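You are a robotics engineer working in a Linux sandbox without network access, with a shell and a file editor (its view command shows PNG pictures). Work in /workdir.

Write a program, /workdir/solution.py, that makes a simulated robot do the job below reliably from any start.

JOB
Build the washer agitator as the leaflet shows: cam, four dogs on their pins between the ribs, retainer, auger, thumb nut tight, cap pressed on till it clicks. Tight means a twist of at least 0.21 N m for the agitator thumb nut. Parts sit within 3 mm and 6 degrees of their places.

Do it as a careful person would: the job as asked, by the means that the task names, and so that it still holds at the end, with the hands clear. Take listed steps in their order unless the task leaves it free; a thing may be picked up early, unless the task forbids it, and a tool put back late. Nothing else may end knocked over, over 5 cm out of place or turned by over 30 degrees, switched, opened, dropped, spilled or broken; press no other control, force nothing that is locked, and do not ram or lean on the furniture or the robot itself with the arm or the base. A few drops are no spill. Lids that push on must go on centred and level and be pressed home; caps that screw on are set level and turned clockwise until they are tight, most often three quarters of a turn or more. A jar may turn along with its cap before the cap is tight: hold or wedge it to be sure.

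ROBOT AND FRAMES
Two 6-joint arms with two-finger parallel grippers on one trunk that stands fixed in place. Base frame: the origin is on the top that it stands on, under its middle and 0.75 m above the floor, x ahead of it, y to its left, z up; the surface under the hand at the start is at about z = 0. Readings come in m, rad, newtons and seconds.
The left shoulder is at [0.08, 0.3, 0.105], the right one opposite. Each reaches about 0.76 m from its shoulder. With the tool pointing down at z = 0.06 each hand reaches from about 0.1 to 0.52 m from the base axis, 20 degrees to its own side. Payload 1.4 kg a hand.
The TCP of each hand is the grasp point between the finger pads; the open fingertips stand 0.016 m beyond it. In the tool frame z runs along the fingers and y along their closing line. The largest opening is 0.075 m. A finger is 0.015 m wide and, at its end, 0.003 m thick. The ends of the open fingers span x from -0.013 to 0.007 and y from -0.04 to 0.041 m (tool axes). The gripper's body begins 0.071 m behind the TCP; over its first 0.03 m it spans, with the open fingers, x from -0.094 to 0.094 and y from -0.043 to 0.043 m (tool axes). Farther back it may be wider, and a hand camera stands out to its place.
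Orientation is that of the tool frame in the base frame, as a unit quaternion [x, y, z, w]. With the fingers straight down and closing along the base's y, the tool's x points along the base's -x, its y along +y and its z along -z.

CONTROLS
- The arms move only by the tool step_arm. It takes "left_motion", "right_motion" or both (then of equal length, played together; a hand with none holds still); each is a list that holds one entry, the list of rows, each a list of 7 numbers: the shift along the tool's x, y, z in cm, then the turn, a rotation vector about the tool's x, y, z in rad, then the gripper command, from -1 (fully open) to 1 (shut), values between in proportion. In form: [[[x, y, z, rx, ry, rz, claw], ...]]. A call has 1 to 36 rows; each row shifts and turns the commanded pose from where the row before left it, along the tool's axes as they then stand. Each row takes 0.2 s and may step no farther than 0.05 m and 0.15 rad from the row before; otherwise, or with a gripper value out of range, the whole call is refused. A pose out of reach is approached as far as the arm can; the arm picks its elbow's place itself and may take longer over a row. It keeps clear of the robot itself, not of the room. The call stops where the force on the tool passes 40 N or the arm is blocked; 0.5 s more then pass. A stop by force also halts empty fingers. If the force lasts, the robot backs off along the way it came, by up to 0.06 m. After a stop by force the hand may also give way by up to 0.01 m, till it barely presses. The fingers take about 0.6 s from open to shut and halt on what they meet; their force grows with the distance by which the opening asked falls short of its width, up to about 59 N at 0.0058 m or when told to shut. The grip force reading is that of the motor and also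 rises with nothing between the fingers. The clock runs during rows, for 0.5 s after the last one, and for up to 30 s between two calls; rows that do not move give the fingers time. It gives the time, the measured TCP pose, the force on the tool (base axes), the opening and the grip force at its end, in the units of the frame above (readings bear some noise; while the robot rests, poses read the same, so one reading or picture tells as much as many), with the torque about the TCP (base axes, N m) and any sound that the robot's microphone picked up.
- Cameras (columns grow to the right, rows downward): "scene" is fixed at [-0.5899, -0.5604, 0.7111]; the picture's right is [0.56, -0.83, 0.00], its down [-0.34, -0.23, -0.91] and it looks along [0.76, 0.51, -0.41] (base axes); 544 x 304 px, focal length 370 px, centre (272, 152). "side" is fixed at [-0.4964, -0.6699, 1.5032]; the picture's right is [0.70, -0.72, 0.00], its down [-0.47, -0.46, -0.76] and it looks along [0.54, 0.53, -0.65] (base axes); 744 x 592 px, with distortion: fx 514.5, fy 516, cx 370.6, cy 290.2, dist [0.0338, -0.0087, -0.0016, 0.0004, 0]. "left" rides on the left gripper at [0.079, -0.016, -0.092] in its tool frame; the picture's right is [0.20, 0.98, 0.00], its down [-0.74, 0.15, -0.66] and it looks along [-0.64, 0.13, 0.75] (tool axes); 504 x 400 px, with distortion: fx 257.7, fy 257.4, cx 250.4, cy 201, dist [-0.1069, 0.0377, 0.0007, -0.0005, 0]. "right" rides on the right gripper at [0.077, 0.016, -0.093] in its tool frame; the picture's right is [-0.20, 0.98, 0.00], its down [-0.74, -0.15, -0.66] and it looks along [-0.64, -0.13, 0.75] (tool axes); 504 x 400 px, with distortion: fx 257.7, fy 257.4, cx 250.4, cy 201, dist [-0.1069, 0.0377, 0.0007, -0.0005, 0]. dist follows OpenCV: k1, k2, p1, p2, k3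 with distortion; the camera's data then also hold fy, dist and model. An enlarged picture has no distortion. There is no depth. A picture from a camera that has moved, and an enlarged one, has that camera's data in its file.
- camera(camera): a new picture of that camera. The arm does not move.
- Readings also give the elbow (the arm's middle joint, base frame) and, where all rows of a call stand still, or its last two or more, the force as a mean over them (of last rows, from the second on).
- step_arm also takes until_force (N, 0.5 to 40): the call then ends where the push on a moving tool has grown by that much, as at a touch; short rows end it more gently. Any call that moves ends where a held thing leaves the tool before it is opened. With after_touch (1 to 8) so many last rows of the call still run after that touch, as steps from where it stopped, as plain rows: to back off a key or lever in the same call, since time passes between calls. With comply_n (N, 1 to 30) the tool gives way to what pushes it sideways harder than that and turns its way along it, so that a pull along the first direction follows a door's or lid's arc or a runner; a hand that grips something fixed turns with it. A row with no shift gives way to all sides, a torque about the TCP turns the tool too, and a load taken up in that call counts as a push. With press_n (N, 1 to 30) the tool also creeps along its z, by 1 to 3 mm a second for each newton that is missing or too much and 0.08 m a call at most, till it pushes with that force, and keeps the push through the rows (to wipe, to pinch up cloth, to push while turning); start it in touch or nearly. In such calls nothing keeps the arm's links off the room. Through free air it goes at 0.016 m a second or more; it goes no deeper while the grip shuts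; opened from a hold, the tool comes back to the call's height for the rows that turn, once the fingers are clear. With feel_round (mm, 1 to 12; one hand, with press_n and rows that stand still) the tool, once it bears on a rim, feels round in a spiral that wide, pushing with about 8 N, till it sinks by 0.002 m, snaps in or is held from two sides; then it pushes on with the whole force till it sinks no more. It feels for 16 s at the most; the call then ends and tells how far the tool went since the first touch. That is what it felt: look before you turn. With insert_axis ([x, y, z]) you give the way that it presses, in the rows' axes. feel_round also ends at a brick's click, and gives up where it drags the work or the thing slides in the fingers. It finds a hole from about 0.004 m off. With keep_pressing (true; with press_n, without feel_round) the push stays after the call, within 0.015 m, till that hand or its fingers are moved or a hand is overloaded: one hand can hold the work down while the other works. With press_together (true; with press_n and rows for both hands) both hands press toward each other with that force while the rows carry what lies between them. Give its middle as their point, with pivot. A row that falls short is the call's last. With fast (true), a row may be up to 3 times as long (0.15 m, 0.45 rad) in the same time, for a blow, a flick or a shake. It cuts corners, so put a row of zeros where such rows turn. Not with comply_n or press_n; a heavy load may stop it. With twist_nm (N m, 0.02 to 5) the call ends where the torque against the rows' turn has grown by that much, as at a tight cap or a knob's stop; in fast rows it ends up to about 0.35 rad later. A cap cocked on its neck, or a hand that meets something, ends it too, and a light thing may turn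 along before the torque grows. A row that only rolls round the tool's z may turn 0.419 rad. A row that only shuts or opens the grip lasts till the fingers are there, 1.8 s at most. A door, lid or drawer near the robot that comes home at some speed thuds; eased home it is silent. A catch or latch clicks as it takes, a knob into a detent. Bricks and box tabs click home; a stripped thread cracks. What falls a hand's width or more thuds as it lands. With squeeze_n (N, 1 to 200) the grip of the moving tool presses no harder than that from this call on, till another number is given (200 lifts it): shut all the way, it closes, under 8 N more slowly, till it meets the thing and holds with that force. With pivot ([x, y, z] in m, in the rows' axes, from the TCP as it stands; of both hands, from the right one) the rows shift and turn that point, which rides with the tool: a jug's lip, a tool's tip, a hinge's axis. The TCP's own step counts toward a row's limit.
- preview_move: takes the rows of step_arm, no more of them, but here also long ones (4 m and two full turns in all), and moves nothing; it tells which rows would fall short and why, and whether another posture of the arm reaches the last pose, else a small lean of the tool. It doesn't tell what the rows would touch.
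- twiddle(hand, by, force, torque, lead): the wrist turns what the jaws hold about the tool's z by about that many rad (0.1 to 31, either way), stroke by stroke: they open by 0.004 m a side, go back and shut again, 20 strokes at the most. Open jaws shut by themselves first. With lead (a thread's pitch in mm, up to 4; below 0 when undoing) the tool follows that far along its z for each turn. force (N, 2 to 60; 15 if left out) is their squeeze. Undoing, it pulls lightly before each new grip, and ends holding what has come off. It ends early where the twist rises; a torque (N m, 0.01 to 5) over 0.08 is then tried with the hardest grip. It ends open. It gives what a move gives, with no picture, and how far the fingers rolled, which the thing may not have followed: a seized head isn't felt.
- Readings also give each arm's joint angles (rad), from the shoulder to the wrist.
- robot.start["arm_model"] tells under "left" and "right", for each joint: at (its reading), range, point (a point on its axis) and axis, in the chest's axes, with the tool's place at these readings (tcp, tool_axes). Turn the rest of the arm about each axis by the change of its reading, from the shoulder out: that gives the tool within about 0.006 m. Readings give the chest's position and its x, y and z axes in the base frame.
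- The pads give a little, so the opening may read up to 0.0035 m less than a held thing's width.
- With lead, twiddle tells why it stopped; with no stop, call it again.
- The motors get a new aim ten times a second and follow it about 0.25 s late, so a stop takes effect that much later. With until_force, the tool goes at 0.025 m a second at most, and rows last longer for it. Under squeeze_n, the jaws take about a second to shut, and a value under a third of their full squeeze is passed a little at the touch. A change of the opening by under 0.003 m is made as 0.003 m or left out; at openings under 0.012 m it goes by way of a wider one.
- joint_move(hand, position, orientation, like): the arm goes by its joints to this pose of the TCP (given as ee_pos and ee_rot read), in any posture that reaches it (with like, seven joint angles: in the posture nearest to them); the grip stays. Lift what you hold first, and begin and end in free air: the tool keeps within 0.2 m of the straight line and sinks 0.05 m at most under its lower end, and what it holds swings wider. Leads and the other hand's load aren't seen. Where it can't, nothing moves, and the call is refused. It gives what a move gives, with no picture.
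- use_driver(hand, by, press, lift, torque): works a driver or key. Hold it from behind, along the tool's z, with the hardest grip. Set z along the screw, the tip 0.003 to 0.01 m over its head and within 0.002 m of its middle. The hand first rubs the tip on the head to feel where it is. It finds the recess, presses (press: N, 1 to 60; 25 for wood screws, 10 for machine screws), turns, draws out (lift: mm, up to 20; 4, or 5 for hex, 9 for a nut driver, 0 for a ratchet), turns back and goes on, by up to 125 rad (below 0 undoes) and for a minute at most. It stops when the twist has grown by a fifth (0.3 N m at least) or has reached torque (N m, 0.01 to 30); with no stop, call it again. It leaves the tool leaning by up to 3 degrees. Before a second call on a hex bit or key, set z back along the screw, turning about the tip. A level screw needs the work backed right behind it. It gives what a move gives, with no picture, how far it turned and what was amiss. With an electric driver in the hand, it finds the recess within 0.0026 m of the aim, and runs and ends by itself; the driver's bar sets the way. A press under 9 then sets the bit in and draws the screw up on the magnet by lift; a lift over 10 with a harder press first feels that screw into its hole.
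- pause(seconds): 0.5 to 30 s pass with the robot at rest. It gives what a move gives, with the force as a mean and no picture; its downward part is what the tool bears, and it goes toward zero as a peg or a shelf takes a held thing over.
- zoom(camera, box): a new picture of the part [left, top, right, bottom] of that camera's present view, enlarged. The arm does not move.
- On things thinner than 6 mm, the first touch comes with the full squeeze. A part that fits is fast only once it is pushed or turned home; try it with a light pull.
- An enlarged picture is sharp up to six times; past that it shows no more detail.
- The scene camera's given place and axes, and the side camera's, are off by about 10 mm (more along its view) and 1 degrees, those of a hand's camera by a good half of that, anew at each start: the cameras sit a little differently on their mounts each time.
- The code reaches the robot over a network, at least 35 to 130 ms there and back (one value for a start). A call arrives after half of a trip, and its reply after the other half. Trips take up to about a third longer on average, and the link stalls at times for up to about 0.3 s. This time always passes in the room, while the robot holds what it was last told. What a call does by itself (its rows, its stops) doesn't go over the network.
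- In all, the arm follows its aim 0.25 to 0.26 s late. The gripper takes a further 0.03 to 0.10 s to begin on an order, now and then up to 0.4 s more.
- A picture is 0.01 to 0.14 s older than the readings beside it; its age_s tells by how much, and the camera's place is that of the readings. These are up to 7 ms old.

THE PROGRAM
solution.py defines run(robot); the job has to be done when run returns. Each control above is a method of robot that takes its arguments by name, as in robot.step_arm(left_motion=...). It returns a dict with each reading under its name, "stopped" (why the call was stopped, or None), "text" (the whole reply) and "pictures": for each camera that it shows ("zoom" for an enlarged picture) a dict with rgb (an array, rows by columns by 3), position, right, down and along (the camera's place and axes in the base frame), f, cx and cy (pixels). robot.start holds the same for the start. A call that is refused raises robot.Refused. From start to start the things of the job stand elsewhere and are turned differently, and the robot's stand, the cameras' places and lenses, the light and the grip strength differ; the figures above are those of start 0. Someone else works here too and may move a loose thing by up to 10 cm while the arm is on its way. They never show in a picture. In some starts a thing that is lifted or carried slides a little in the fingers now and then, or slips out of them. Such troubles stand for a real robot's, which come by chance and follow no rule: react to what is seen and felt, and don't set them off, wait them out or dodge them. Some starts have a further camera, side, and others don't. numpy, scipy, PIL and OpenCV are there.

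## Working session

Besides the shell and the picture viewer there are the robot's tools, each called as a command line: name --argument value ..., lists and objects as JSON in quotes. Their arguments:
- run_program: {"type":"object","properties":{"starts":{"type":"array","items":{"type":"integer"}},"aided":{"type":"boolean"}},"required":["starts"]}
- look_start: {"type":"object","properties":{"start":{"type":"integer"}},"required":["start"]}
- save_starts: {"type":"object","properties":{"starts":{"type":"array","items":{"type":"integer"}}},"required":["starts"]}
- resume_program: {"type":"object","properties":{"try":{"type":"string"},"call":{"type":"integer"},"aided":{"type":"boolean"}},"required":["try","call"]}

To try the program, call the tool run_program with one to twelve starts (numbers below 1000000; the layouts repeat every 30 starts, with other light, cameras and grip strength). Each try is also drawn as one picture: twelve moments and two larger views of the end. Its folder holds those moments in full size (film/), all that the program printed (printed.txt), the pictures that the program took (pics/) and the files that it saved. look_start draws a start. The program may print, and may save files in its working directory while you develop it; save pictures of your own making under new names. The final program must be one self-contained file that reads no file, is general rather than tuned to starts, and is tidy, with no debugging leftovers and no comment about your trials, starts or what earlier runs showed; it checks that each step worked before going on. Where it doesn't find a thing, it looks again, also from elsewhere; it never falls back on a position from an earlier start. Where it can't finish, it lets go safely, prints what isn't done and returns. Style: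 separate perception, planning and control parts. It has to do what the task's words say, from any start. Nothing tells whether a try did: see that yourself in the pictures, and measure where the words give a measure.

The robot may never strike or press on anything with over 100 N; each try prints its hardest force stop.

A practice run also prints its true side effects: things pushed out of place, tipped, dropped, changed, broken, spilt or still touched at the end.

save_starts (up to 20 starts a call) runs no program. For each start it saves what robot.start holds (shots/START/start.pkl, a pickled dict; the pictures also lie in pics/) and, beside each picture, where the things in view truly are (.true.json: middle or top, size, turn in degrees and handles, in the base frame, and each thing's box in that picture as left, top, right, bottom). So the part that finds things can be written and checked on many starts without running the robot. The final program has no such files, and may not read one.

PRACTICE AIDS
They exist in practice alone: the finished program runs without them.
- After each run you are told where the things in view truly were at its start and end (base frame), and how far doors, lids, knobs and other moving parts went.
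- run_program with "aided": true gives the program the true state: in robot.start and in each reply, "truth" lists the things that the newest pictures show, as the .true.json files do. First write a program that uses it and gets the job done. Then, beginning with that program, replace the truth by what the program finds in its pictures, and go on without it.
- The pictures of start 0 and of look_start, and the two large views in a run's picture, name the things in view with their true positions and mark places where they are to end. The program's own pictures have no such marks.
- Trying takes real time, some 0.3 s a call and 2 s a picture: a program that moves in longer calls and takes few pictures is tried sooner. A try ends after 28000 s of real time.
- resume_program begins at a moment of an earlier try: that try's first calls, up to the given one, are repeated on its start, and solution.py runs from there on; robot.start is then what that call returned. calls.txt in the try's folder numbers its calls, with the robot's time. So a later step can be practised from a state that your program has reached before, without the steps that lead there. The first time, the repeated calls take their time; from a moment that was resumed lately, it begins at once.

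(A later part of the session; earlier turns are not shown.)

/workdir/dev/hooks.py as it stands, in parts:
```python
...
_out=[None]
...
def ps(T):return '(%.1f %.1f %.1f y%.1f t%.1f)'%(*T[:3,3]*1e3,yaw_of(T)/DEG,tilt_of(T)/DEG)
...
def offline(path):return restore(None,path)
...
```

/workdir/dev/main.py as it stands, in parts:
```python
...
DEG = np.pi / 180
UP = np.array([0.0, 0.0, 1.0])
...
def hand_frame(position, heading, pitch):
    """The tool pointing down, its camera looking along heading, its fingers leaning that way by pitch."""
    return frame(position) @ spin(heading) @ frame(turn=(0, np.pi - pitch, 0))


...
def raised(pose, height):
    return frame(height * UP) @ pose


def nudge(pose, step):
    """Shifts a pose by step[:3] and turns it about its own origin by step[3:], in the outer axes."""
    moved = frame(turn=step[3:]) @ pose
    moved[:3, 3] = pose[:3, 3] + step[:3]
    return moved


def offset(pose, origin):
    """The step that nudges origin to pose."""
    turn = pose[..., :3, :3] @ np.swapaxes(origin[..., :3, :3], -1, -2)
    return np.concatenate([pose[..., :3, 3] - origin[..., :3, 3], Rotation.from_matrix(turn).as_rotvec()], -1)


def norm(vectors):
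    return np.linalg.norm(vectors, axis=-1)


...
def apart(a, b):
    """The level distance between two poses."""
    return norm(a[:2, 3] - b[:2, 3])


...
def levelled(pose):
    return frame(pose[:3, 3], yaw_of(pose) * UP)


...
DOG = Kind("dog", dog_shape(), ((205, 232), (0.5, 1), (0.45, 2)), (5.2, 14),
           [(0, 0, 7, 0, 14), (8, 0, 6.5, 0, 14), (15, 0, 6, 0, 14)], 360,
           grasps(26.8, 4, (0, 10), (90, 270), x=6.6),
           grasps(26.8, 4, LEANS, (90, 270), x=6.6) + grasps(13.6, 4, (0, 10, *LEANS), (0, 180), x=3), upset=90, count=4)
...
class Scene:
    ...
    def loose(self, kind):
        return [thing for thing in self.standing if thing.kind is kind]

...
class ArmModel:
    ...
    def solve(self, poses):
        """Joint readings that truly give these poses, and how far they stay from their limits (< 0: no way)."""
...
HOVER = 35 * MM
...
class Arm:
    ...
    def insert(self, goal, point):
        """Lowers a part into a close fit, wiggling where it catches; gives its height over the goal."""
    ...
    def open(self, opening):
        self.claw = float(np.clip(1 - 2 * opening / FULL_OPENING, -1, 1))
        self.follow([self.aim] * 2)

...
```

run_program --starts '[15,16,17,18,19,20,22,23,24,25,26,27]' --aided true

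```text
start 15: the program ran to its end; ended at 1170 s after 790 calls; force stops 0; side effects: none; picture: runs/029_start15/film.png
truly, at the start (base frame, m): agitator base middle [0.283, -0.106, 0.076], turned -94.0 degrees; agitator cam middle [0.276, 0.353, 0.026], turned -90.0 degrees; agitator dog middle [0.373, 0.373, 0.015], turned 0.0 degrees; agitator dog middle [0.373, 0.321, 0.015], turned 0.0 degrees; agitator dog middle [0.362, 0.287, 0.015], turned 29.0 degrees; agitator dog middle [0.373, 0.217, 0.015], turned 0.0 degrees; dog retainer middle [0.276, 0.237, 0.017], turned -90.0 degrees; agitator auger middle [0.348, -0.36, 0.05], turned -81.0 degrees; agitator thumb nut middle [0.321, -0.479, 0.016], turned -81.0 degrees; agitator cap middle [0.408, -0.464, 0.024], turned -81.0 degrees; dog parts board middle [0.32, 0.295, 0.006], turned -90.0 degrees; auger parts board middle [0.354, -0.399, 0.006], turned -81.0 degrees; spray bottle trigger middle [0.597, -0.323, 0.225], turned to -0.0 degrees (shut 0.0, open 20.0); spray bottle middle [0.632, -0.334, 0.135], turned -16.0 degrees; dish sponge middle [0.628, 0.267, 0.016]; carrot top middle [0.567, -0.496, 0.012], turned -142.0 degrees
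truly, at the end (base frame, m): agitator base middle [0.283, -0.106, 0.076], turned -94.0 degrees; agitator cam middle [0.283, -0.106, 0.09], turned -39.0 degrees; agitator dog middle [0.298, -0.079, 0.085], turned 126.0 degrees; agitator dog middle [0.256, -0.092, 0.085], turned -143.0 degrees; agitator dog middle [0.311, -0.12, 0.085], turned 36.0 degrees; agitator dog middle [0.27, -0.134, 0.085], turned -53.0 degrees; dog retainer middle [0.284, -0.106, 0.102], turned -145.0 degrees; agitator auger middle [0.283, -0.106, 0.1], turned -76.0 degrees; agitator thumb nut middle [0.283, -0.106, 0.15], turned 32.0 degrees; agitator cap middle [0.283, -0.106, 0.15], turned -41.0 degrees; dog parts board middle [0.32, 0.295, 0.006], turned -90.0 degrees; auger parts board middle [0.354, -0.399, 0.006], turned -81.0 degrees; spray bottle trigger middle [0.597, -0.323, 0.225], turned to -0.0 degrees (shut 0.0, open 20.0); carrot top middle [0.567, -0.496, 0.012], turned -142.0 degrees; spray bottle middle [0.632, -0.334, 0.135], turned -16.0 degrees; celery stub middle [0.573, -0.538, 0.012], turned -22.0 degrees
truly, parts that move: spray bottle trigger turns from 0 (shut) to 20 (open) degrees: -0 at the start, -0 to -0 on the way, -0 at the end
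c95 Trying to fit the cam: the right arm was stopped: stopped in row 8 (right hand): the held thing left the tool; the commanded pose is now the measured one.
c318 Trying to fit dog 3: a pose is out of reach.
c400 Trying to fit dog 4: a pose is out of reach.
c790 The agitator is built.

start 16: the program ran to its end; ended at 1105 s after 805 calls; force stops 0; side effects: none; picture: runs/029_start16/film.png
truly, at the start (base frame, m): agitator base middle [0.296, -0.204, 0.076], turned -95.0 degrees; agitator cam middle [0.276, 0.253, 0.026], turned -90.0 degrees; agitator dog middle [0.373, 0.273, 0.015], turned 0.0 degrees; agitator dog middle [0.373, 0.221, 0.015], turned 0.0 degrees; agitator dog middle [0.373, 0.169, 0.015], turned 0.0 degrees; agitator dog middle [0.373, 0.117, 0.015], turned 0.0 degrees; dog retainer middle [0.276, 0.137, 0.017], turned -90.0 degrees; agitator auger middle [0.282, -0.451, 0.05], turned -75.0 degrees; agitator thumb nut middle [0.268, -0.572, 0.016], turned -75.0 degrees; agitator cap middle [0.353, -0.548, 0.024], turned -75.0 degrees; dog parts board middle [0.32, 0.195, 0.006], turned -90.0 degrees; dish sponge middle [0.567, 0.19, 0.016]; washing machine agitator leaflet middle [0.586, -0.134, 0.133], turned -87.0 degrees; spray bottle trigger middle [0.58, -0.427, 0.225], turned to -0.0 degrees (shut 0.0, open 20.0); auger parts board middle [0.292, -0.489, 0.006], turned -75.0 degrees; spray bottle middle [0.613, -0.444, 0.135], turned -27.0 degrees
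truly, at the end (base frame, m): agitator base middle [0.385, -0.245, 0.076], turned -106.0 degrees; agitator cam middle [0.385, -0.244, 0.09], turned -117.0 degrees; agitator dog middle [0.355, -0.236, 0.085], turned -131.0 degrees; agitator dog middle [0.393, -0.214, 0.085], turned 139.0 degrees; agitator dog middle [0.415, -0.252, 0.085], turned 49.0 degrees; agitator dog middle [0.377, -0.274, 0.085], turned -43.0 degrees; dog retainer middle [0.386, -0.244, 0.102], turned -131.0 degrees; agitator auger middle [0.385, -0.244, 0.1], turned -103.0 degrees; agitator thumb nut middle [0.385, -0.245, 0.15], turned 66.0 degrees; agitator cap middle [0.385, -0.244, 0.15], turned -29.0 degrees; auger parts board middle [0.292, -0.489, 0.006], turned -75.0 degrees; dog parts board middle [0.32, 0.195, 0.006], turned -90.0 degrees; spray bottle trigger middle [0.58, -0.427, 0.225], turned to -0.0 degrees (shut 0.0, open 20.0); spray bottle middle [0.613, -0.444, 0.135], turned -27.0 degrees; dish sponge middle [0.567, 0.19, 0.016]; washing machine agitator leaflet middle [0.586, -0.134, 0.133], turned -87.0 degrees
truly, parts that move: spray bottle trigger turns from 0 (shut) to 20 (open) degrees: -0 at the start, -0 to -0 on the way, -0 at the end
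c805 The agitator is built.

start 17: the program ran to its end; ended at 1059 s after 763 calls; force stops 0; side effects: none; picture: runs/029_start17/film.png
truly, at the start (base frame, m): agitator base middle [0.241, -0.086, 0.076], turned -70.0 degrees; agitator cam middle [0.276, 0.353, 0.026], turned -90.0 degrees; agitator dog middle [0.373, 0.373, 0.015], turned 0.0 degrees; agitator dog middle [0.373, 0.321, 0.015], turned 0.0 degrees; agitator dog middle [0.393, 0.268, 0.015], turned -114.0 degrees; agitator dog middle [0.373, 0.217, 0.015], turned 0.0 degrees; dog retainer middle [0.276, 0.237, 0.017], turned -90.0 degrees; agitator auger middle [0.298, -0.367, 0.05], turned -71.0 degrees; agitator thumb nut middle [0.289, -0.477, 0.016], turned 147.0 degrees; agitator cap middle [0.377, -0.458, 0.024], turned -71.0 degrees; dog parts board middle [0.32, 0.295, 0.006], turned -90.0 degrees; spray bottle middle [0.57, -0.33, 0.135], turned 25.0 degrees; auger parts board middle [0.311, -0.405, 0.006], turned -71.0 degrees; dish sponge middle [0.572, 0.279, 0.016]; carrot top middle [0.553, -0.529, 0.012], turned -165.0 degrees; washing machine agitator leaflet middle [0.572, -0.028, 0.133], turned -85.0 degrees
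truly, at the end (base frame, m): agitator base middle [0.24, -0.086, 0.076], turned -72.0 degrees; agitator cam middle [0.24, -0.086, 0.09], turned 49.0 degrees; agitator dog middle [0.255, -0.058, 0.085], turned 123.0 degrees; agitator dog middle [0.267, -0.101, 0.085], turned 33.0 degrees; dog retainer middle [0.24, -0.086, 0.102], turned -87.0 degrees; agitator auger middle [0.24, -0.086, 0.1], turned -88.0 degrees; agitator thumb nut middle [0.24, -0.086, 0.15], turned 144.0 degrees; agitator cap middle [0.24, -0.086, 0.15], turned -28.0 degrees; auger parts board middle [0.311, -0.405, 0.006], turned -71.0 degrees; dog parts board middle [0.32, 0.295, 0.006], turned -90.0 degrees; spray bottle trigger middle [0.537, -0.345, 0.225], turned to -0.0 degrees (shut 0.0, open 20.0); spray bottle middle [0.57, -0.33, 0.135], turned 25.0 degrees; dish sponge middle [0.572, 0.279, 0.016]; carrot top middle [0.553, -0.529, 0.012], turned -165.0 degrees; celery stub middle [0.543, -0.57, 0.012], turned -45.0 degrees; scrap saucer middle [0.56, -0.553, 0.01], turned -15.0 degrees
truly, parts that move: spray bottle trigger turns from 0 (shut) to 20 (open) degrees: -0 at the start, -0 to -0 on the way, -0 at the end
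c763 The agitator is built.

start 18: the program ran to its end; ended at 1092 s after 760 calls; force stops 0; side effects: none; picture: runs/029_start18/film.png
truly, at the start (base frame, m): agitator base middle [0.179, -0.084, 0.076], turned -99.0 degrees; agitator cam middle [0.227, 0.3, 0.026], turned -89.0 degrees; agitator dog middle [0.323, 0.322, 0.015], turned 1.0 degrees; agitator dog middle [0.324, 0.27, 0.015], turned 1.0 degrees; agitator dog middle [0.325, 0.218, 0.015], turned 1.0 degrees; agitator dog middle [0.327, 0.166, 0.015], turned 1.0 degrees; dog retainer middle [0.23, 0.172, 0.017], turned -23.0 degrees; agitator auger middle [0.296, -0.359, 0.05], turned -95.0 degrees; agitator thumb nut middle [0.254, -0.45, 0.016], turned 126.0 degrees; agitator cap middle [0.329, -0.474, 0.024], turned -95.0 degrees; dog parts board middle [0.272, 0.243, 0.006], turned -89.0 degrees; spray bottle trigger middle [0.523, -0.384, 0.225], turned to -0.0 degrees (shut 0.0, open 20.0); auger parts board middle [0.292, -0.399, 0.006], turned -95.0 degrees; spray bottle middle [0.56, -0.382, 0.135], turned 3.0 degrees; dish sponge middle [0.6, 0.246, 0.016]; washing machine agitator leaflet middle [0.548, -0.07, 0.133], turned -92.0 degrees
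truly, at the end (base frame, m): agitator base middle [0.179, -0.084, 0.076], turned -100.0 degrees; agitator cam middle [0.179, -0.084, 0.09], turned -8.0 degrees; agitator dog middle [0.148, -0.085, 0.085], turned -113.0 degrees; agitator dog middle [0.181, -0.114, 0.085], turned -23.0 degrees; agitator dog middle [0.177, -0.053, 0.085], turned 158.0 degrees; agitator dog middle [0.21, -0.081, 0.085], turned 67.0 degrees; dog retainer middle [0.179, -0.083, 0.102], turned 10.0 degrees; agitator auger middle [0.179, -0.084, 0.1], turned -86.0 degrees; agitator thumb nut middle [0.179, -0.084, 0.15], turned 140.0 degrees; agitator cap middle [0.179, -0.084, 0.15], turned -23.0 degrees; auger parts board middle [0.292, -0.399, 0.006], turned -95.0 degrees; dog parts board middle [0.272, 0.243, 0.006], turned -89.0 degrees; spray bottle trigger middle [0.523, -0.384, 0.225], turned to -0.0 degrees (shut 0.0, open 20.0); spray bottle middle [0.56, -0.382, 0.135], turned 3.0 degrees; carrot top middle [0.506, -0.56, 0.012], turned -131.0 degrees; scrap saucer middle [0.526, -0.577, 0.01], turned 19.0 degrees
truly, parts that move: spray bottle trigger turns from 0 (shut) to 20 (open) degrees: -0 at the start, -0 to -0 on the way, -0 at the end
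c363 Trying to fit dog 4: a pose is out of reach.
c760 The agitator is built.

start 19: the program ran to its end; ended at 1348 s after 901 calls; force stops 0; side effects: none; picture: runs/029_start19/film.png
truly, at the start (base frame, m): agitator base middle [0.229, -0.122, 0.076], turned 164.0 degrees; agitator cam middle [0.276, 0.253, 0.026], turned -90.0 degrees; agitator dog middle [0.373, 0.273, 0.015], turned 0.0 degrees; agitator dog middle [0.373, 0.221, 0.015], turned 0.0 degrees; agitator dog middle [0.373, 0.169, 0.015], turned 0.0 degrees; agitator dog middle [0.373, 0.117, 0.015], turned 0.0 degrees; dog retainer middle [0.276, 0.137, 0.017], turned -90.0 degrees; agitator auger middle [0.348, -0.45, 0.05], turned -107.0 degrees; agitator thumb nut middle [0.272, -0.545, 0.016], turned -107.0 degrees; agitator cap middle [0.356, -0.57, 0.024], turned -107.0 degrees; dog parts board middle [0.32, 0.195, 0.006], turned -90.0 degrees; spray bottle trigger middle [0.536, -0.428, 0.225], turned to -0.0 degrees (shut 0.0, open 20.0); spray bottle middle [0.572, -0.422, 0.135], turned 10.0 degrees; auger parts board middle [0.336, -0.488, 0.006], turned -107.0 degrees; dish sponge middle [0.596, 0.204, 0.016]; washing machine agitator leaflet middle [0.593, -0.115, 0.133], turned -86.0 degrees
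truly, at the end (base frame, m): agitator base middle [0.214, -0.193, 0.076], turned 160.0 degrees; agitator cam middle [0.215, -0.194, 0.09], turned 5.0 degrees; agitator dog middle [0.245, -0.185, 0.085], turned 79.0 degrees; agitator dog middle [0.205, -0.164, 0.085], turned 170.0 degrees; agitator dog middle [0.224, -0.223, 0.085], turned -9.0 degrees; agitator dog middle [0.185, -0.203, 0.085], turned -100.0 degrees; dog retainer middle [0.215, -0.194, 0.102], turned -115.0 degrees; agitator auger middle [0.199, 0.01, 0.042], turned 84.0 degrees; agitator thumb nut middle [0.272, -0.545, 0.016], turned -107.0 degrees; agitator cap middle [0.356, -0.57, 0.024], turned -107.0 degrees; auger parts board middle [0.336, -0.488, 0.006], turned -107.0 degrees; dog parts board middle [0.32, 0.195, 0.006], turned -90.0 degrees; spray bottle trigger middle [0.536, -0.428, 0.225], turned to -0.0 degrees (shut 0.0, open 20.0); spray bottle middle [0.572, -0.422, 0.135], turned 10.0 degrees; dish sponge middle [0.596, 0.204, 0.016]; washing machine agitator leaflet middle [0.593, -0.115, 0.133], turned -86.0 degrees
truly, parts that move: spray bottle trigger turns from 0 (shut) to 20 (open) degrees: -0 at the start, -0 to -0 on the way, -0 at the end
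c67 Trying to fit the cam: the left arm was stopped: stopped in row 4 (left hand): the held thing left the tool; the commanded pose is now the measured one.
c170 Trying to fit dog 1: a pose is out of reach.
c310 Trying to fit dog 3: a pose is out of reach.
c396 Trying to fit dog 4: a pose is out of reach.
c406 Trying to fit dog 4: a pose is out of reach.
c588 Trying to fit the auger: no grasp suits the auger.
c660 Trying to fit the auger: no grasp suits the auger.
c679 Trying to fit the auger: the left arm was stopped: stopped in row 1 (left hand): the held thing left the tool; the commanded pose is now the measured one.
c757 Trying to fit the auger: no grasp suits the auger.
c827 Trying to fit the auger: no grasp suits the auger.
c898 Trying to fit the auger: no grasp suits the auger.
c901 Not done: fit the auger; start the thumb nut; tighten the thumb nut; set the cap on; press the cap home; take the hands away

start 20: the program ran to its end; ended at 1022 s after 731 calls; force stops 0; side effects: none; picture: runs/029_start20/film.png
truly, at the start (base frame, m): agitator base middle [0.252, -0.163, 0.076], turned 97.0 degrees; agitator cam middle [0.304, 0.258, 0.026], turned -92.0 degrees; agitator dog middle [0.402, 0.274, 0.015], turned -2.0 degrees; agitator dog middle [0.416, 0.222, 0.015], turned -10.0 degrees; agitator dog middle [0.397, 0.17, 0.015], turned -2.0 degrees; agitator dog middle [0.395, 0.118, 0.015], turned -2.0 degrees; dog retainer middle [0.316, 0.138, 0.017], turned -11.0 degrees; agitator auger middle [0.345, -0.452, 0.05], turned -109.0 degrees; agitator thumb nut middle [0.291, -0.552, 0.016], turned -25.0 degrees; agitator cap middle [0.35, -0.572, 0.024], turned -109.0 degrees; auger parts board middle [0.332, -0.49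, 0.006], turned -109.0 degrees; dog parts board middle [0.346, 0.199, 0.006], turned -92.0 degrees; dish sponge middle [0.57, 0.156, 0.016]; spray bottle middle [0.585, -0.415, 0.135], turned 0.0 degrees; carrot top middle [0.605, -0.554, 0.012], turned -161.0 degrees; celery stub middle [0.597, -0.596, 0.012], turned -41.0 degrees
truly, at the end (base frame, m): agitator base middle [0.252, -0.163, 0.076], turned 97.0 degrees; agitator cam middle [0.252, -0.162, 0.09], turned 66.0 degrees; agitator dog middle [0.258, -0.132, 0.085], turned 142.0 degrees; agitator dog middle [0.282, -0.169, 0.085], turned 51.0 degrees; agitator dog middle [0.221, -0.156, 0.085], turned -129.0 degrees; agitator dog middle [0.246, -0.193, 0.085], turned -38.0 degrees; dog retainer middle [0.252, -0.162, 0.102], turned -4.0 degrees; agitator auger middle [0.251, -0.163, 0.1], turned -37.0 degrees; agitator thumb nut middle [0.252, -0.163, 0.15], turned 36.0 degrees; agitator cap middle [0.251, -0.163, 0.15], turned -61.0 degrees; auger parts board middle [0.332, -0.49, 0.006], turned -109.0 degrees; dog parts board middle [0.346, 0.198, 0.006], turned -92.0 degrees; spray bottle middle [0.585, -0.415, 0.135], turned 0.0 degrees; dish sponge middle [0.57, 0.156, 0.016]; washing machine agitator leaflet middle [0.606, -0.145, 0.133], turned -90.0 degrees; carrot top middle [0.605, -0.554, 0.012], turned -161.0 degrees
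truly, parts that move: spray bottle trigger turns from 0 (shut) to 20 (open) degrees: -0 at the start, -0 to -0 on the way, -0 at the end
c731 The agitator is built.

start 22: the program ran to its end; ended at 1026 s after 737 calls; force stops 0; side effects: none; picture: runs/029_start22/film.png
truly, at the start (base frame, m): agitator base middle [0.217, -0.117, 0.076], turned -95.0 degrees; agitator cam middle [0.295, 0.248, 0.026], turned -83.0 degrees; agitator dog middle [0.385, 0.271, 0.015], turned 30.0 degrees; agitator dog middle [0.377, 0.223, 0.015], turned 9.0 degrees; agitator dog middle [0.385, 0.172, 0.015], turned 9.0 degrees; agitator dog middle [0.399, 0.113, 0.015], turned -64.0 degrees; dog retainer middle [0.305, 0.129, 0.017], turned 20.0 degrees; agitator auger middle [0.293, -0.466, 0.05], turned -71.0 degrees; agitator thumb nut middle [0.278, -0.574, 0.016], turned 130.0 degrees; agitator cap middle [0.371, -0.557, 0.024], turned -71.0 degrees; dog parts board middle [0.329, 0.19, 0.006], turned -81.0 degrees; dish sponge middle [0.56, 0.195, 0.016]; spray bottle middle [0.597, -0.427, 0.135], turned 21.0 degrees; spray bottle trigger middle [0.563, -0.441, 0.225], turned to -0.0 degrees (shut 0.0, open 20.0); auger parts board middle [0.306, -0.504, 0.006], turned -71.0 degrees; washing machine agitator leaflet middle [0.58, -0.105, 0.133], turned -91.0 degrees
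truly, at the end (base frame, m): agitator base middle [0.217, -0.117, 0.076], turned -95.0 degrees; agitator cam middle [0.217, -0.117, 0.09], turned -23.0 degrees; agitator dog middle [0.249, -0.124, 0.085], turned 51.0 degrees; agitator dog middle [0.212, -0.148, 0.085], turned -38.0 degrees; agitator dog middle [0.224, -0.087, 0.085], turned 142.0 degrees; agitator dog middle [0.187, -0.111, 0.085], turned -127.0 degrees; dog retainer middle [0.218, -0.117, 0.102], turned 13.0 degrees; agitator auger middle [0.218, -0.117, 0.1], turned -27.0 degrees; agitator thumb nut middle [0.217, -0.117, 0.15], turned -136.0 degrees; agitator cap middle [0.218, -0.117, 0.15], turned -34.0 degrees; auger parts board middle [0.306, -0.504, 0.006], turned -71.0 degrees; dog parts board middle [0.329, 0.19, 0.006], turned -81.0 degrees; spray bottle trigger middle [0.563, -0.441, 0.225], turned to -0.0 degrees (shut 0.0, open 20.0); spray bottle middle [0.597, -0.427, 0.135], turned 21.0 degrees; dish sponge middle [0.56, 0.195, 0.016]; washing machine agitator leaflet middle [0.58, -0.105, 0.133], turned -91.0 degrees
truly, parts that move: spray bottle trigger turns from 0 (shut) to 20 (open) degrees: -0 at the start, -0 to -0 on the way, -0 at the end; pizza box left side turns from 90 (shut) to 0 (open) degrees: 0 at the start, 0 to 0 on the way, 0 at the end; pizza box left front ear turns from 90 (shut) to 0 (open) degrees: -0 at the start, -0 to -0 on the way, -0 at the end
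c382 Trying to fit dog 4: the dog cannot be brought to its place as it is held.
c737 The agitator is built.

start 23: the program ran to its end; ended at 1052 s after 747 calls; force stops 0; side effects: none; picture: runs/029_start23/film.png
truly, at the start (base frame, m): agitator base middle [0.255, -0.151, 0.076], turned 154.0 degrees; agitator cam middle [0.306, 0.259, 0.026], turned -103.0 degrees; agitator dog middle [0.394, 0.273, 0.015], turned 1.0 degrees; agitator dog middle [0.394, 0.221, 0.015], turned 1.0 degrees; agitator dog middle [0.395, 0.169, 0.015], turned 1.0 degrees; agitator dog middle [0.396, 0.117, 0.015], turned 1.0 degrees; dog retainer middle [0.299, 0.136, 0.017], turned -89.0 degrees; agitator auger middle [0.261, -0.454, 0.05], turned -64.0 degrees; agitator thumb nut middle [0.271, -0.576, 0.016], turned -64.0 degrees; agitator cap middle [0.35, -0.536, 0.024], turned -64.0 degrees; dog parts board middle [0.342, 0.195, 0.006], turned -89.0 degrees; dish sponge middle [0.601, 0.191, 0.016]; washing machine agitator leaflet middle [0.573, -0.109, 0.133], turned -93.0 degrees; spray bottle trigger middle [0.596, -0.416, 0.225], turned to -0.0 degrees (shut 0.0, open 20.0); auger parts board middle [0.278, -0.49, 0.006], turned -64.0 degrees; spray bottle middle [0.63, -0.43, 0.135], turned -23.0 degrees
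truly, at the end (base frame, m): agitator base middle [0.255, -0.151, 0.076], turned 154.0 degrees; agitator cam middle [0.254, -0.15, 0.09], turned 125.0 degrees; agitator dog middle [0.231, -0.128, 0.085], turned -160.0 degrees; agitator dog middle [0.233, -0.174, 0.085], turned -71.0 degrees; agitator dog middle [0.276, -0.127, 0.085], turned 110.0 degrees; agitator dog middle [0.277, -0.172, 0.085], turned 19.0 degrees; dog retainer middle [0.255, -0.15, 0.102], turned -114.0 degrees; agitator auger middle [0.255, -0.15, 0.1], turned -42.0 degrees; agitator thumb nut middle [0.255, -0.151, 0.15], turned 29.0 degrees; agitator cap middle [0.255, -0.15, 0.15], turned 10.0 degrees; auger parts board middle [0.278, -0.49, 0.006], turned -64.0 degrees; dog parts board middle [0.342, 0.195, 0.006], turned -89.0 degrees; spray bottle trigger middle [0.596, -0.416, 0.225], turned to -0.0 degrees (shut 0.0, open 20.0); spray bottle middle [0.63, -0.43, 0.135], turned -23.0 degrees; washing machine agitator leaflet middle [0.573, -0.109, 0.133], turned -93.0 degrees; dish sponge middle [0.601, 0.191, 0.016]
truly, parts that move: spray bottle trigger turns from 0 (shut) to 20 (open) degrees: -0 at the start, -0 to -0 on the way, -0 at the end; pizza box lid turns from 90 (shut) to 0 (open) degrees: 0 at the start, 0 to 0 on the way, 0 at the end; pizza box left back ear turns from 90 (shut) to 0 (open) degrees: 0 at the start, 0 to 0 on the way, 0 at the end; pizza box back wall turns from 90 (shut) to 0 (open) degrees: -0 at the start, -0 to -0 on the way, -0 at the end
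c275 Trying to fit dog 3: the dog is not where it was.
c363 Trying to fit dog 4: a pose is out of reach.
c747 The agitator is built.

start 24: the program ran to its end; ended at 1102 s after 770 calls; force stops 0; side effects: none; picture: runs/029_start24/film.png
truly, at the start (base frame, m): agitator base middle [0.247, -0.118, 0.076], turned -170.0 degrees; agitator cam middle [0.276, 0.24, 0.026], turned -90.0 degrees; agitator dog middle [0.373, 0.273, 0.015], turned 0.0 degrees; agitator dog middle [0.373, 0.221, 0.015], turned 0.0 degrees; agitator dog middle [0.376, 0.182, 0.015], turned 140.0 degrees; agitator dog middle [0.373, 0.117, 0.015], turned 0.0 degrees; dog retainer middle [0.276, 0.137, 0.017], turned -90.0 degrees; agitator auger middle [0.321, -0.416, 0.05], turned -75.0 degrees; agitator thumb nut middle [0.308, -0.537, 0.016], turned -75.0 degrees; agitator cap middle [0.387, -0.525, 0.024], turned 56.0 degrees; auger parts board middle [0.331, -0.455, 0.006], turned -75.0 degrees; dog parts board middle [0.32, 0.195, 0.006], turned -90.0 degrees; dish sponge middle [0.572, 0.178, 0.016]; spray bottle trigger middle [0.522, -0.414, 0.225], turned to -0.0 degrees (shut 0.0, open 20.0); spray bottle middle [0.558, -0.413, 0.135], turned 2.0 degrees; celery stub middle [0.57, -0.609, 0.012], turned -55.0 degrees
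truly, at the end (base frame, m): agitator base middle [0.247, -0.117, 0.076], turned -171.0 degrees; agitator cam middle [0.247, -0.118, 0.09], turned -102.0 degrees; agitator dog middle [0.279, -0.118, 0.085], turned 62.0 degrees; agitator dog middle [0.248, -0.149, 0.085], turned -27.0 degrees; agitator dog middle [0.248, -0.087, 0.085], turned 153.0 degrees; agitator dog middle [0.217, -0.118, 0.085], turned -115.0 degrees; dog retainer middle [0.248, -0.118, 0.102], turned -116.0 degrees; agitator auger middle [0.248, -0.118, 0.1], turned 39.0 degrees; agitator thumb nut middle [0.247, -0.117, 0.15], turned 23.0 degrees; agitator cap middle [0.248, -0.118, 0.15], turned 129.0 degrees; auger parts board middle [0.331, -0.455, 0.006], turned -75.0 degrees; spray bottle trigger middle [0.522, -0.414, 0.225], turned to -0.0 degrees (shut 0.0, open 20.0); dog parts board middle [0.32, 0.195, 0.006], turned -90.0 degrees; spray bottle middle [0.558, -0.413, 0.135], turned 2.0 degrees; dish sponge middle [0.572, 0.178, 0.016]; washing machine agitator leaflet middle [0.59, -0.142, 0.133], turned -93.0 degrees
truly, parts that move: spray bottle trigger turns from 0 (shut) to 20 (open) degrees: -0 at the start, -0 to -0 on the way, -0 at the end
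c703 Trying to set the cap on: the right arm was stopped: stopped in row 5 (right hand): the held thing left the tool; the commanded pose is now the measured one.
c770 The agitator is built.

start 25: the program ran to its end; ended at 1017 s after 746 calls; force stops 0; side effects: none; picture: runs/029_start25/film.png
truly, at the start (base frame, m): agitator base middle [0.238, -0.105, 0.076], turned 71.0 degrees; agitator cam middle [0.272, 0.264, 0.026], turned -96.0 degrees; agitator dog middle [0.37, 0.275, 0.015], turned -6.0 degrees; agitator dog middle [0.365, 0.223, 0.015], turned -6.0 degrees; agitator dog middle [0.341, 0.162, 0.015], turned 128.0 degrees; agitator dog middle [0.355, 0.119, 0.015], turned -6.0 degrees; dog retainer middle [0.26, 0.149, 0.017], turned -96.0 degrees; agitator auger middle [0.269, -0.416, 0.05], turned -61.0 degrees; agitator thumb nut middle [0.317, -0.537, 0.016], turned -168.0 degrees; agitator cap middle [0.361, -0.493, 0.024], turned -61.0 degrees; auger parts board middle [0.288, -0.451, 0.006], turned -61.0 degrees; dog parts board middle [0.31, 0.202, 0.006], turned -96.0 degrees; dish sponge middle [0.59, 0.163, 0.016]; spray bottle middle [0.594, -0.443, 0.135], turned 40.0 degrees; celery stub middle [0.578, -0.636, 0.012], turned -54.0 degrees; carrot top middle [0.594, -0.597, 0.012], turned -174.0 degrees
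truly, at the end (base frame, m): agitator base middle [0.237, -0.105, 0.076], turned 71.0 degrees; agitator cam middle [0.238, -0.105, 0.09], turned 11.0 degrees; agitator dog middle [0.226, -0.077, 0.085], turned 179.0 degrees; agitator dog middle [0.267, -0.093, 0.085], turned 86.0 degrees; agitator dog middle [0.209, -0.117, 0.085], turned -94.0 degrees; agitator dog middle [0.25, -0.133, 0.085], turned -2.0 degrees; dog retainer middle [0.238, -0.105, 0.102], turned -115.0 degrees; agitator auger middle [0.238, -0.105, 0.1], turned 116.0 degrees; agitator cap middle [0.238, -0.105, 0.15], turned -7.0 degrees; auger parts board middle [0.288, -0.451, 0.006], turned -61.0 degrees; dog parts board middle [0.31, 0.202, 0.006], turned -96.0 degrees; spray bottle trigger middle [0.566, -0.467, 0.225], turned to -0.0 degrees (shut 0.0, open 20.0); spray bottle middle [0.594, -0.443, 0.135], turned 40.0 degrees; washing machine agitator leaflet middle [0.575, -0.142, 0.133], turned -94.0 degrees; dish sponge middle [0.59, 0.163, 0.016]; carrot top middle [0.594, -0.597, 0.012], turned -174.0 degrees
truly, parts that move: spray bottle trigger turns from 0 (shut) to 20 (open) degrees: -0 at the start, -0 to -0 on the way, -0 at the end
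c746 The agitator is built.

start 26: the program ran to its end; ended at 1080 s after 766 calls; force stops 0; side effects: none; picture: runs/029_start26/film.png
truly, at the start (base frame, m): agitator base middle [0.228, -0.132, 0.076], turned -92.0 degrees; agitator cam middle [0.267, 0.262, 0.026], turned -40.0 degrees; agitator dog middle [0.373, 0.273, 0.015], turned 0.0 degrees; agitator dog middle [0.373, 0.221, 0.015], turned 0.0 degrees; agitator dog middle [0.375, 0.182, 0.015], turned -127.0 degrees; agitator dog middle [0.373, 0.117, 0.015], turned 0.0 degrees; dog retainer middle [0.276, 0.137, 0.017], turned -90.0 degrees; agitator auger middle [0.317, -0.423, 0.05], turned -92.0 degrees; agitator thumb nut middle [0.27, -0.536, 0.016], turned -92.0 degrees; agitator cap middle [0.358, -0.536, 0.024], turned -92.0 degrees; dog parts board middle [0.32, 0.195, 0.006], turned -90.0 degrees; spray bottle trigger middle [0.511, -0.42, 0.225], turned to -0.0 degrees (shut 0.0, open 20.0); spray bottle middle [0.548, -0.42, 0.135], turned 1.0 degrees; dish sponge middle [0.567, 0.216, 0.016]; auger parts board middle [0.316, -0.463, 0.006], turned -92.0 degrees; washing machine agitator leaflet middle [0.562, -0.104, 0.133], turned -84.0 degrees
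truly, at the end (base frame, m): agitator base middle [0.228, -0.131, 0.076], turned -92.0 degrees; agitator cam middle [0.228, -0.131, 0.09], turned 133.0 degrees; agitator dog middle [0.202, -0.113, 0.085], turned -152.0 degrees; agitator dog middle [0.21, -0.156, 0.085], turned -59.0 degrees; agitator dog middle [0.246, -0.105, 0.085], turned 115.0 degrees; agitator dog middle [0.253, -0.149, 0.085], turned 27.0 degrees; dog retainer middle [0.228, -0.131, 0.102], turned -122.0 degrees; agitator auger middle [0.228, -0.132, 0.1], turned -48.0 degrees; agitator thumb nut middle [0.228, -0.131, 0.15], turned 11.0 degrees; agitator cap middle [0.228, -0.132, 0.15], turned -35.0 degrees; auger parts board middle [0.316, -0.463, 0.006], turned -92.0 degrees; spray bottle trigger middle [0.511, -0.42, 0.225], turned to -0.0 degrees (shut 0.0, open 20.0); dog parts board middle [0.32, 0.195, 0.006], turned -90.0 degrees; spray bottle middle [0.548, -0.42, 0.135], turned 1.0 degrees; dish sponge middle [0.567, 0.216, 0.016]; washing machine agitator leaflet middle [0.562, -0.104, 0.133], turned -84.0 degrees
truly, parts that move: spray bottle trigger turns from 0 (shut) to 20 (open) degrees: -0 at the start, -0 to -0 on the way, -0 at the end; pizza box left back ear turns from 90 (shut) to 0 (open) degrees: 0 at the start, 0 to 0 on the way, 0 at the end; pizza box left side turns from 90 (shut) to 0 (open) degrees: 0 at the start, 0 to 0 on the way, 0 at the end; pizza box left lid wing turns from 90 (shut) to 0 (open) degrees: 0 at the start, 0 to 0 on the way, 0 at the end; pizza box back wall turns from 90 (shut) to 0 (open) degrees: -0 at the start, -0 to -0 on the way, -0 at the end; pizza box left front ear turns from 90 (shut) to 0 (open) degrees: -0 at the start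, -0 to -0 on the way, -0 at the end
c286 Trying to fit dog 3: a pose is out of reach.
c296 Trying to fit dog 3: a pose is out of reach.
c306 Trying to fit dog 3: a pose is out of reach.
c393 Trying to fit dog 4: a pose is out of reach.
c766 The agitator is built.

start 27: the program ran to its end; ended at 1132 s after 815 calls; force stops 0; side effects: none; picture: runs/029_start27/film.png
truly, at the start (base frame, m): agitator base middle [0.324, -0.204, 0.076], turned -88.0 degrees; agitator cam middle [0.276, 0.253, 0.026], turned -90.0 degrees; agitator dog middle [0.373, 0.273, 0.015], turned 0.0 degrees; agitator dog middle [0.373, 0.221, 0.015], turned 0.0 degrees; agitator dog middle [0.359, 0.186, 0.015], turned -136.0 degrees; agitator dog middle [0.373, 0.117, 0.015], turned 0.0 degrees; dog retainer middle [0.276, 0.137, 0.017], turned -90.0 degrees; agitator auger middle [0.358, -0.442, 0.05], turned -90.0 degrees; agitator thumb nut middle [0.315, -0.556, 0.016], turned -90.0 degrees; agitator cap middle [0.423, -0.566, 0.024], turned 172.0 degrees; dog parts board middle [0.32, 0.195, 0.006], turned -90.0 degrees; auger parts board middle [0.359, -0.482, 0.006], turned -90.0 degrees; dish sponge middle [0.614, 0.171, 0.016]; carrot top middle [0.568, -0.587, 0.012], turned -136.0 degrees; spray bottle trigger middle [0.585, -0.424, 0.225], turned to -0.0 degrees (shut 0.0, open 20.0); celery stub middle [0.579, -0.627, 0.012], turned -16.0 degrees
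truly, at the end (base frame, m): agitator base middle [0.324, -0.204, 0.076], turned -88.0 degrees; agitator cam middle [0.324, -0.204, 0.09], turned -160.0 degrees; agitator dog middle [0.308, -0.178, 0.085], turned -175.0 degrees; agitator dog middle [0.35, -0.187, 0.085], turned 98.0 degrees; agitator dog middle [0.341, -0.231, 0.085], turned 4.0 degrees; agitator dog middle [0.297, -0.221, 0.085], turned -85.0 degrees; dog retainer middle [0.324, -0.205, 0.102], turned -97.0 degrees; agitator auger middle [0.324, -0.205, 0.1], turned -58.0 degrees; agitator thumb nut middle [0.324, -0.204, 0.15], turned -16.0 degrees; agitator cap middle [0.324, -0.205, 0.15], turned -175.0 degrees; auger parts board middle [0.359, -0.482, 0.006], turned -90.0 degrees; dog parts board middle [0.32, 0.195, 0.006], turned -90.0 degrees; spray bottle trigger middle [0.585, -0.424, 0.225], turned to -0.0 degrees (shut 0.0, open 20.0); spray bottle middle [0.622, -0.422, 0.135], turned 3.0 degrees; washing machine agitator leaflet middle [0.578, -0.109, 0.133], turned -85.0 degrees; carrot top middle [0.568, -0.587, 0.012], turned -136.0 degrees
truly, parts that move: spray bottle trigger turns from 0 (shut) to 20 (open) degrees: -0 at the start, -0 to -0 on the way, -0 at the end
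c444 Trying to fit dog 4: a pose is out of reach.
c815 The agitator is built.
```

```bash
cd /workdir; for x in 15:318 15:400 18:363 26:286 26:296 27:444 23:363 19:170; do s=${x%:*}; c=${x#*:}; echo "--- $x"; grep -B4 "!! c$c " runs/029_start$s/log.txt | cut -c1-170; done
```

```text
--- 15:318
   c308-308 settle [ 0.2 -0.8  1.   8.9  0.4 -3.3] lag [-0.7  0.9 -1.8]
   c309-309 shut 20.6 mm 20 N
  #78 c314 sight cam 0.76 (283.5 -105.2 72.2 y54.3 t0.4) d [-0.4  1.8  0.1] [ 0.4  0.1 -1.8] 0.9s
  #79 c318 sight dog 0.75 (368.9 320.4 7.7 y0.0 t0.2) d [-1.2 -0.9  6. ] [-0.2  0.   0.6] 0.6s
!! c318 Trying to fit dog 3: a pose is out of reach.
--- 15:400
   c390-390 settle [-0.6  0.2  1.1  0.2 -5.5 -5.9] lag [ 0.5  0.  -2.7]
   c391-391 shut 20.9 mm 21 N
  #95 c396 sight cam 0.74 (283.8 -106.1 72.0 y142.4 t0.4) d [ 0.4  0.9 -0. ] [ 0.4  0.2 -1.3] 0.8s
  #96 c400 sight dog 0.74 (368.9 374.2 7.8 y0.3 t0.3) d [-1.  -1.7  5.9] [-0.3 -0.1  1. ] 0.6s
!! c400 Trying to fit dog 4: a pose is out of reach.
--- 18:363
   c354-354 shut 20.6 mm 22 N
   c355-355 swing -60 False (181.8 -79.4 113.0 y-148.2 t179.7) F [0.1 0.  0. ] T [ 1. -1.  1.] op 20.4
  #86 c359 sight cam 0.74 (181.3 -80.8 72.6 y-7.9 t0.2) d [ 0.5 -0.7 -0.2] [-0.2  0.1  3. ] 0.8s
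  #87 c363 sight dog 0.77 (318.2 324.5 7.9 y0.9 t0.1) d [-2.   2.8  5.5] [-0.1 -0.1  1.4] 0.6s
!! c363 Trying to fit dog 4: a pose is out of reach.
--- 26:286
  #76 c282 sight cam 0.79 (229.6 -129.6 72.7 y42.3 t0.9) d [-0.4  0.1  0.4] [ 0.8  0.4 -0.1] 0.7s
   c281-282 check_seat [ 0.5  0.1  0.2  0.   0.  -0.4] base [ 228 -132   76] y-92.0 t0; cam [ 229 -132   90] y-138.0 t0; dog [ 203 -113   85] y-154.0 t0; dog [ 248 -106  
== c282 fit dog 3 t=365 cpu=65 wall=03:23:36 rss=170
  #77 c286 sight dog 0.74 (367.5 219.1 9.3 y0.2 t0.1) d [-5.9 -1.2  7.8] [ 0.1 -0.   0.9] 0.6s
!! c286 Trying to fit dog 3: a pose is out of reach.
--- 26:296
!! c286 Trying to fit dog 3: a pose is out of reach.
== c286 recover left opening 42.0
  #78 c292 sight base 0.78 (230.4 -129.3 -0.2 y87.9 t0.1) d [-0.7  0.2 -0. ] [ 0.1 -0.   0. ] 0.4s
  #79 c296 sight dog 0.76 (366.6 220.3 10.5 y0.0 t0.2) d [-1.   1.2  1.2] [-0.1 -0.1 -0.2] 0.5s
!! c296 Trying to fit dog 3: a pose is out of reach.
--- 27:444
   c435-435 shut 20.9 mm 20 N
   c436-436 swing -90 False (322.1 -204.7 113.0 y155.9 t179.8) F [2.7 1.2 0.9] T [-2.  2.  7.] op 20.9
  #120 c440 sight cam 0.77 (321.8 -204.8 71.6 y21.2 t0.5) d [ 0.7  0.3 -0.1] [-0.4  0.3  0.8] 0.7s
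  #121 c444 sight dog 0.79 (368.1 272.0 8.6 y1.4 t0.3) d [-4.4 -2.   7.3] [ 0.3 -0.1  1.4] 0.5s
!! c444 Trying to fit dog 4: a pose is out of reach.
--- 23:363
   c354-354 shut 21.0 mm 24 N
   c355-355 swing -90 False (255.1 -148.6 111.4 y173.9 t179.6) F [3.1 1.9 0.7] T [6. 8. 5.] op 21.0
  #90 c359 sight cam 0.70 (255.9 -148.7 70.5 y-144.5 t0.2) d [ 1.3 -1.  -0.4] [-0.1  0.1  1.7] 0.8s
  #91 c363 sight dog 0.75 (388.2 273.2 8.5 y0.4 t0.2) d [-0.4 -1.   6.6] [ 0.1 -0.1  0.4] 0.6s
!! c363 Trying to fit dog 4: a pose is out of reach.
--- 19:170
  #52 c166 sight base 0.77 (217.2 -191.7 0.2 y69.6 t0.4) d [ 0.2 -0.2 -0.1] [ 0.3 -0.3 -0.2] 0.3s
   c165-166 check_seat [-0.6 -0.6 -0.2  0.3 -0.3 -0.6] base [ 214 -193   76] y160.0 t0; cam [ 214 -194   90] y-171.0 t0
== c166 fit dog 1 t=241 cpu=54 wall=03:19:50 rss=169
  #53 c170 sight dog 0.61 (366.9 115.4 9.8 y-0.0 t0.2) d [-5.9  3.3  7.8] [ 0.1  0.1 -0.6] 0.6s
!! c170 Trying to fit dog 1: a pose is out of reach.
```

```bash
cd /workdir; cat > tmp/dbg1.py <<'EOF'
import sys; sys.path.insert(0,'/workdir/dev')
from hooks import *
import hooks
hooks._out[0]=open('/dev/null','w')
for run,tag in (('029_start26','r286'),('029_start26','r296'),('029_start15','r318'),('029_start27','r444')):
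    j=offline(f'runs/{run}/state_{tag}.pkl')
    w=j.busy
    print(run,tag,w.arm.hand,'joints',w.arm.joints/DEG,'tool',ps(w.arm.tool))
    print(' limits',w.arm.model.limits.T/DEG)
    t=w.arm.tool
    P=np.array([raised(t,-h) for h in np.linspace(0,0.04,5)])
    J,r=w.arm.model.solve(P);print(J/DEG,r*100)
    for d in j.scene.loose(DOG):print('  dog',ps(d.pose))
EOF
python3 tmp/dbg1.py
```

```text
029_start26 r286 left joints [  6.   13.2 105.8  61.9  89.2  93.4] tool (377.9 221.1 57.2 y-91.0 t179.5)
 limits [[-148.   -88.     2.   -88.     2.  -118. ]
 [ 173.   118.   125.5   88.   178.   118. ]]
[[  5.9  13.2 105.8  61.8  89.2  93.3]
 [  5.9  13.8 107.4  59.6  89.2  93.3]
 [  5.9  14.5 109.   57.4  89.2  93.3]
 [  5.9  15.2 110.4  55.2  89.2  93.3]
 [  5.9  16.1 111.8  53.   89.2  93.3]] [34.3 31.5 28.8 26.3 23.9]
  dog (367.5 219.1 9.3 y0.2 t0.1)
  dog (366.2 271.8 9.0 y-0.1 t0.4)
029_start26 r296 left joints [ 21.9  15.8 100.1  64.1  90.2 -69.1] tool (374.6 220.3 68.4 y90.4 t179.1)
 limits [[-148.   -88.     2.   -88.     2.  -118. ]
 [ 173.   118.   125.5   88.   178.   118. ]]
[[ 21.9  15.7 100.1  64.1  90.2 -69.2]
 [ 21.9  16.2 101.8  61.9  90.2 -69.2]
 [ 21.9  16.8 103.5  59.7  90.2 -69.2]
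 [ 21.9  17.4 105.   57.5  90.2 -69.2]
 [ 21.9  18.1 106.4  55.3  90.2 -69.2]] [41.7 41.3 38.4 35.7 33.2]
  dog (366.6 220.3 10.5 y0.0 t0.2)
  dog (366.2 271.8 9.0 y-0.1 t0.4)
029_start15 r318 left joints [-12.6  10.2 108.2  58.4  90.2  80.5] tool (378.1 322.1 60.5 y-90.7 t179.2)
 limits [[-148.   -88.     2.   -88.     2.  -118. ]
 [ 173.   118.   125.5   88.   178.   118. ]]
[[-12.6  10.3 108.2  58.4  90.2  80.4]
 [-12.6  10.8 109.9  56.2  90.2  80.4]
 [-12.6  11.5 111.5  54.   90.2  80.4]
 [-12.6  12.2 113.   51.7  90.2  80.4]
 [-12.6  13.  114.5  49.5  90.2  80.4]] [30.2 27.2 24.4 21.7 19.2]
  dog (368.9 320.4 7.7 y0.0 t0.2)
  dog (369.9 375.9 1.9 y-0.7 t0.1)
029_start27 r444 left joints [  1.8  10.1 107.2  61.2  98.3  89.1] tool (378.9 271.7 60.2 y-90.3 t169.7)
 limits [[-148.   -88.     2.   -88.     2.  -118. ]
 [ 173.   118.   125.5   88.   178.   118. ]]
[[  1.8  10.1 107.2  61.1  98.3  89.1]
 [  1.8  10.7 108.9  58.9  98.3  89.1]
 [  1.8  11.3 110.5  56.6  98.3  89.1]
 [  1.8  12.  112.1  54.4  98.3  89.1]
 [  1.8  12.8 113.5  52.1  98.3  89.1]] [32.  29.  26.1 23.4 20.9]
  dog (368.1 272.0 8.6 y1.4 t0.3)
```

```bash
cd /workdir; cat > tmp/dbg1.py <<'EOF'
import sys; sys.path.insert(0,'/workdir/dev')
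from hooks import *
import hooks
hooks._out[0]=open('/dev/null','w')
for run,tag in (('029_start26','r286'),('029_start26','r296'),('029_start15','r318'),('029_start27','r444')):
    j=offline(f'runs/{run}/state_{tag}.pkl')
    w=j.busy;t=w.arm.tool
    d=min(j.scene.loose(DOG),key=lambda d:apart(d.pose,t))
    g=min(DOG.grasps+DOG.spare_grasps,key=lambda g:norm(offset(raised(levelled(d.pose)@g.tool,HOVER),t)*(1,1,1,.1,.1,.1)))
    goal=raised(levelled(d.pose)@g.tool,.015)
    print(run,tag,offset(goal,t)*1e3, np.linalg.det(t[:3,:3])-1,np.linalg.det(goal[:3,:3])-1)
    J,r=w.arm.model.solve(np.array([nudge(t,s*offset(goal,t)) for s in np.linspace(0,1,8)]));print(r*100)
EOF
python3 tmp/dbg1.py; sed -n 283,290p runs/029_start26/calls.txt | cut -c1-200
```

```text
029_start26 r286 [ -3.8  -2.  -12.9  -6.7  -5.4  21.1] -3.3306690738754696e-16 2.220446049250313e-16
[  34.3   33.4   32.5   31.6   30.7   29.8   28.9 -256.9]
029_start26 r296 [ -1.4  -0.  -22.9  -3.5  15.3  -7.7] -2.220446049250313e-16 0.0
[  41.7   42.8   42.5   41.6   40.8   40.    39.1 -300.6]
029_start15 r318 [ -2.6  -1.7 -17.8  -0.1  13.1  12.8] 4.440892098500626e-16 0.0
[  30.2   29.4   28.6   27.8   27.1   26.3 -280.5 -280.2]
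029_start27 r444 [ -4.1  -2.4 -15.8  -5.7   7.7  31.4] 8.881784197001252e-16 4.440892098500626e-16
[  32.    31.1 -265.9 -265.3 -264.8 -264.3 -263.7 -263.2]
283 376.3 s step_arm
284 377.3 s step_arm
285 381.7 s step_arm
286 381.8 s zoom
287 383.4 s joint_move
288 384.4 s step_arm
289 385.2 s step_arm
290 389.6 s step_arm
```

```bash
cd /workdir; cat > tmp/dbg1.py <<'EOF'
import sys; sys.path.insert(0,'/workdir/dev')
from hooks import *
import hooks
hooks._out[0]=open('/dev/null','w')
j=offline(f'runs/029_start26/state_r286.pkl')
for w in j.workers:
    m=w.arm.model;print(w.arm.hand);print(np.round(m.axes,2)*1.0,m.points*1e3,m.home/DEG)
    for az,h in ((0,0),(30,0),(30,30),(30,-30),(-30,40)):
        p=m.points[0]*(1,1,0)+.3*np.array([np.cos(az*DEG),np.sin(az*DEG),0])+.05*UP
        J,r=m.solve(hand_frame(p,h*DEG,0)[None]);print(az,h,J/DEG,r)
EOF
python3 tmp/dbg1.py
```

```text
left
[[ 0.  0. -1.]
 [ 0.  1.  0.]
 [ 0.  1.  0.]
 [ 0.  1.  0.]
 [ 1. -0. -0.]
 [ 0.  0.  1.]] [[ 60.1 299.9  64.2]
 [ 80.1 299.7 105.1]
 [193.  298.7 343.8]
 [445.  296.5 355.1]
 [483.1 296.2 280.4]
 [443.  296.3 245.9]] [ 0.5 25.3 75.9 79.9 89.5  0.5]
0 0 [[ -0.2  18.8 100.3  61.8  89.3  -1.8]] [0.4]
30 0 [[-26.4  17.8 101.6  61.4  89.5 -28. ]] [0.4]
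30 30 [[-30.3  19.  100.1  61.9  89.3  -1.8]] [0.4]
30 -30 [[-23.2  14.6 105.8  60.4  89.7 -54.8]] [0.3]
-30 40 [[ 22.1  13.  107.8  59.9  88.9  60.6]] [0.3]
right
[[ 0.  0.  1.]
 [-0.  1.  0.]
 [-0.  1.  0.]
 [-0.  1.  0.]
 [-1. -0.  0.]
 [-0.  0. -1.]] [[  60.1 -300.1   64.2]
 [  80.1 -299.9  105.1]
 [ 196.8 -299.1  341.9]
 [ 448.4 -297.3  359.8]
 [ 485.9 -297.1  284.8]
 [ 445.4 -297.2  250.6]] [ 0.4 26.2 73.5 81.9 89.7  0.8]
0 0 [[ -1.4  16.8 102.2  59.5  88.4   3.4]] [0.4]
30 0 [[ 25.4  14.9 104.6  58.7  88.4  30.3]] [0.4]
30 30 [[ 29.3  16.2 102.9  59.4  88.4   4.1]] [0.4]
30 -30 [[ 22.3  11.7 108.7  57.7  88.5  57.2]] [0.3]
-30 40 [[-24.2  12.3 107.9  58.7  88.9 -59.3]] [0.3]
```

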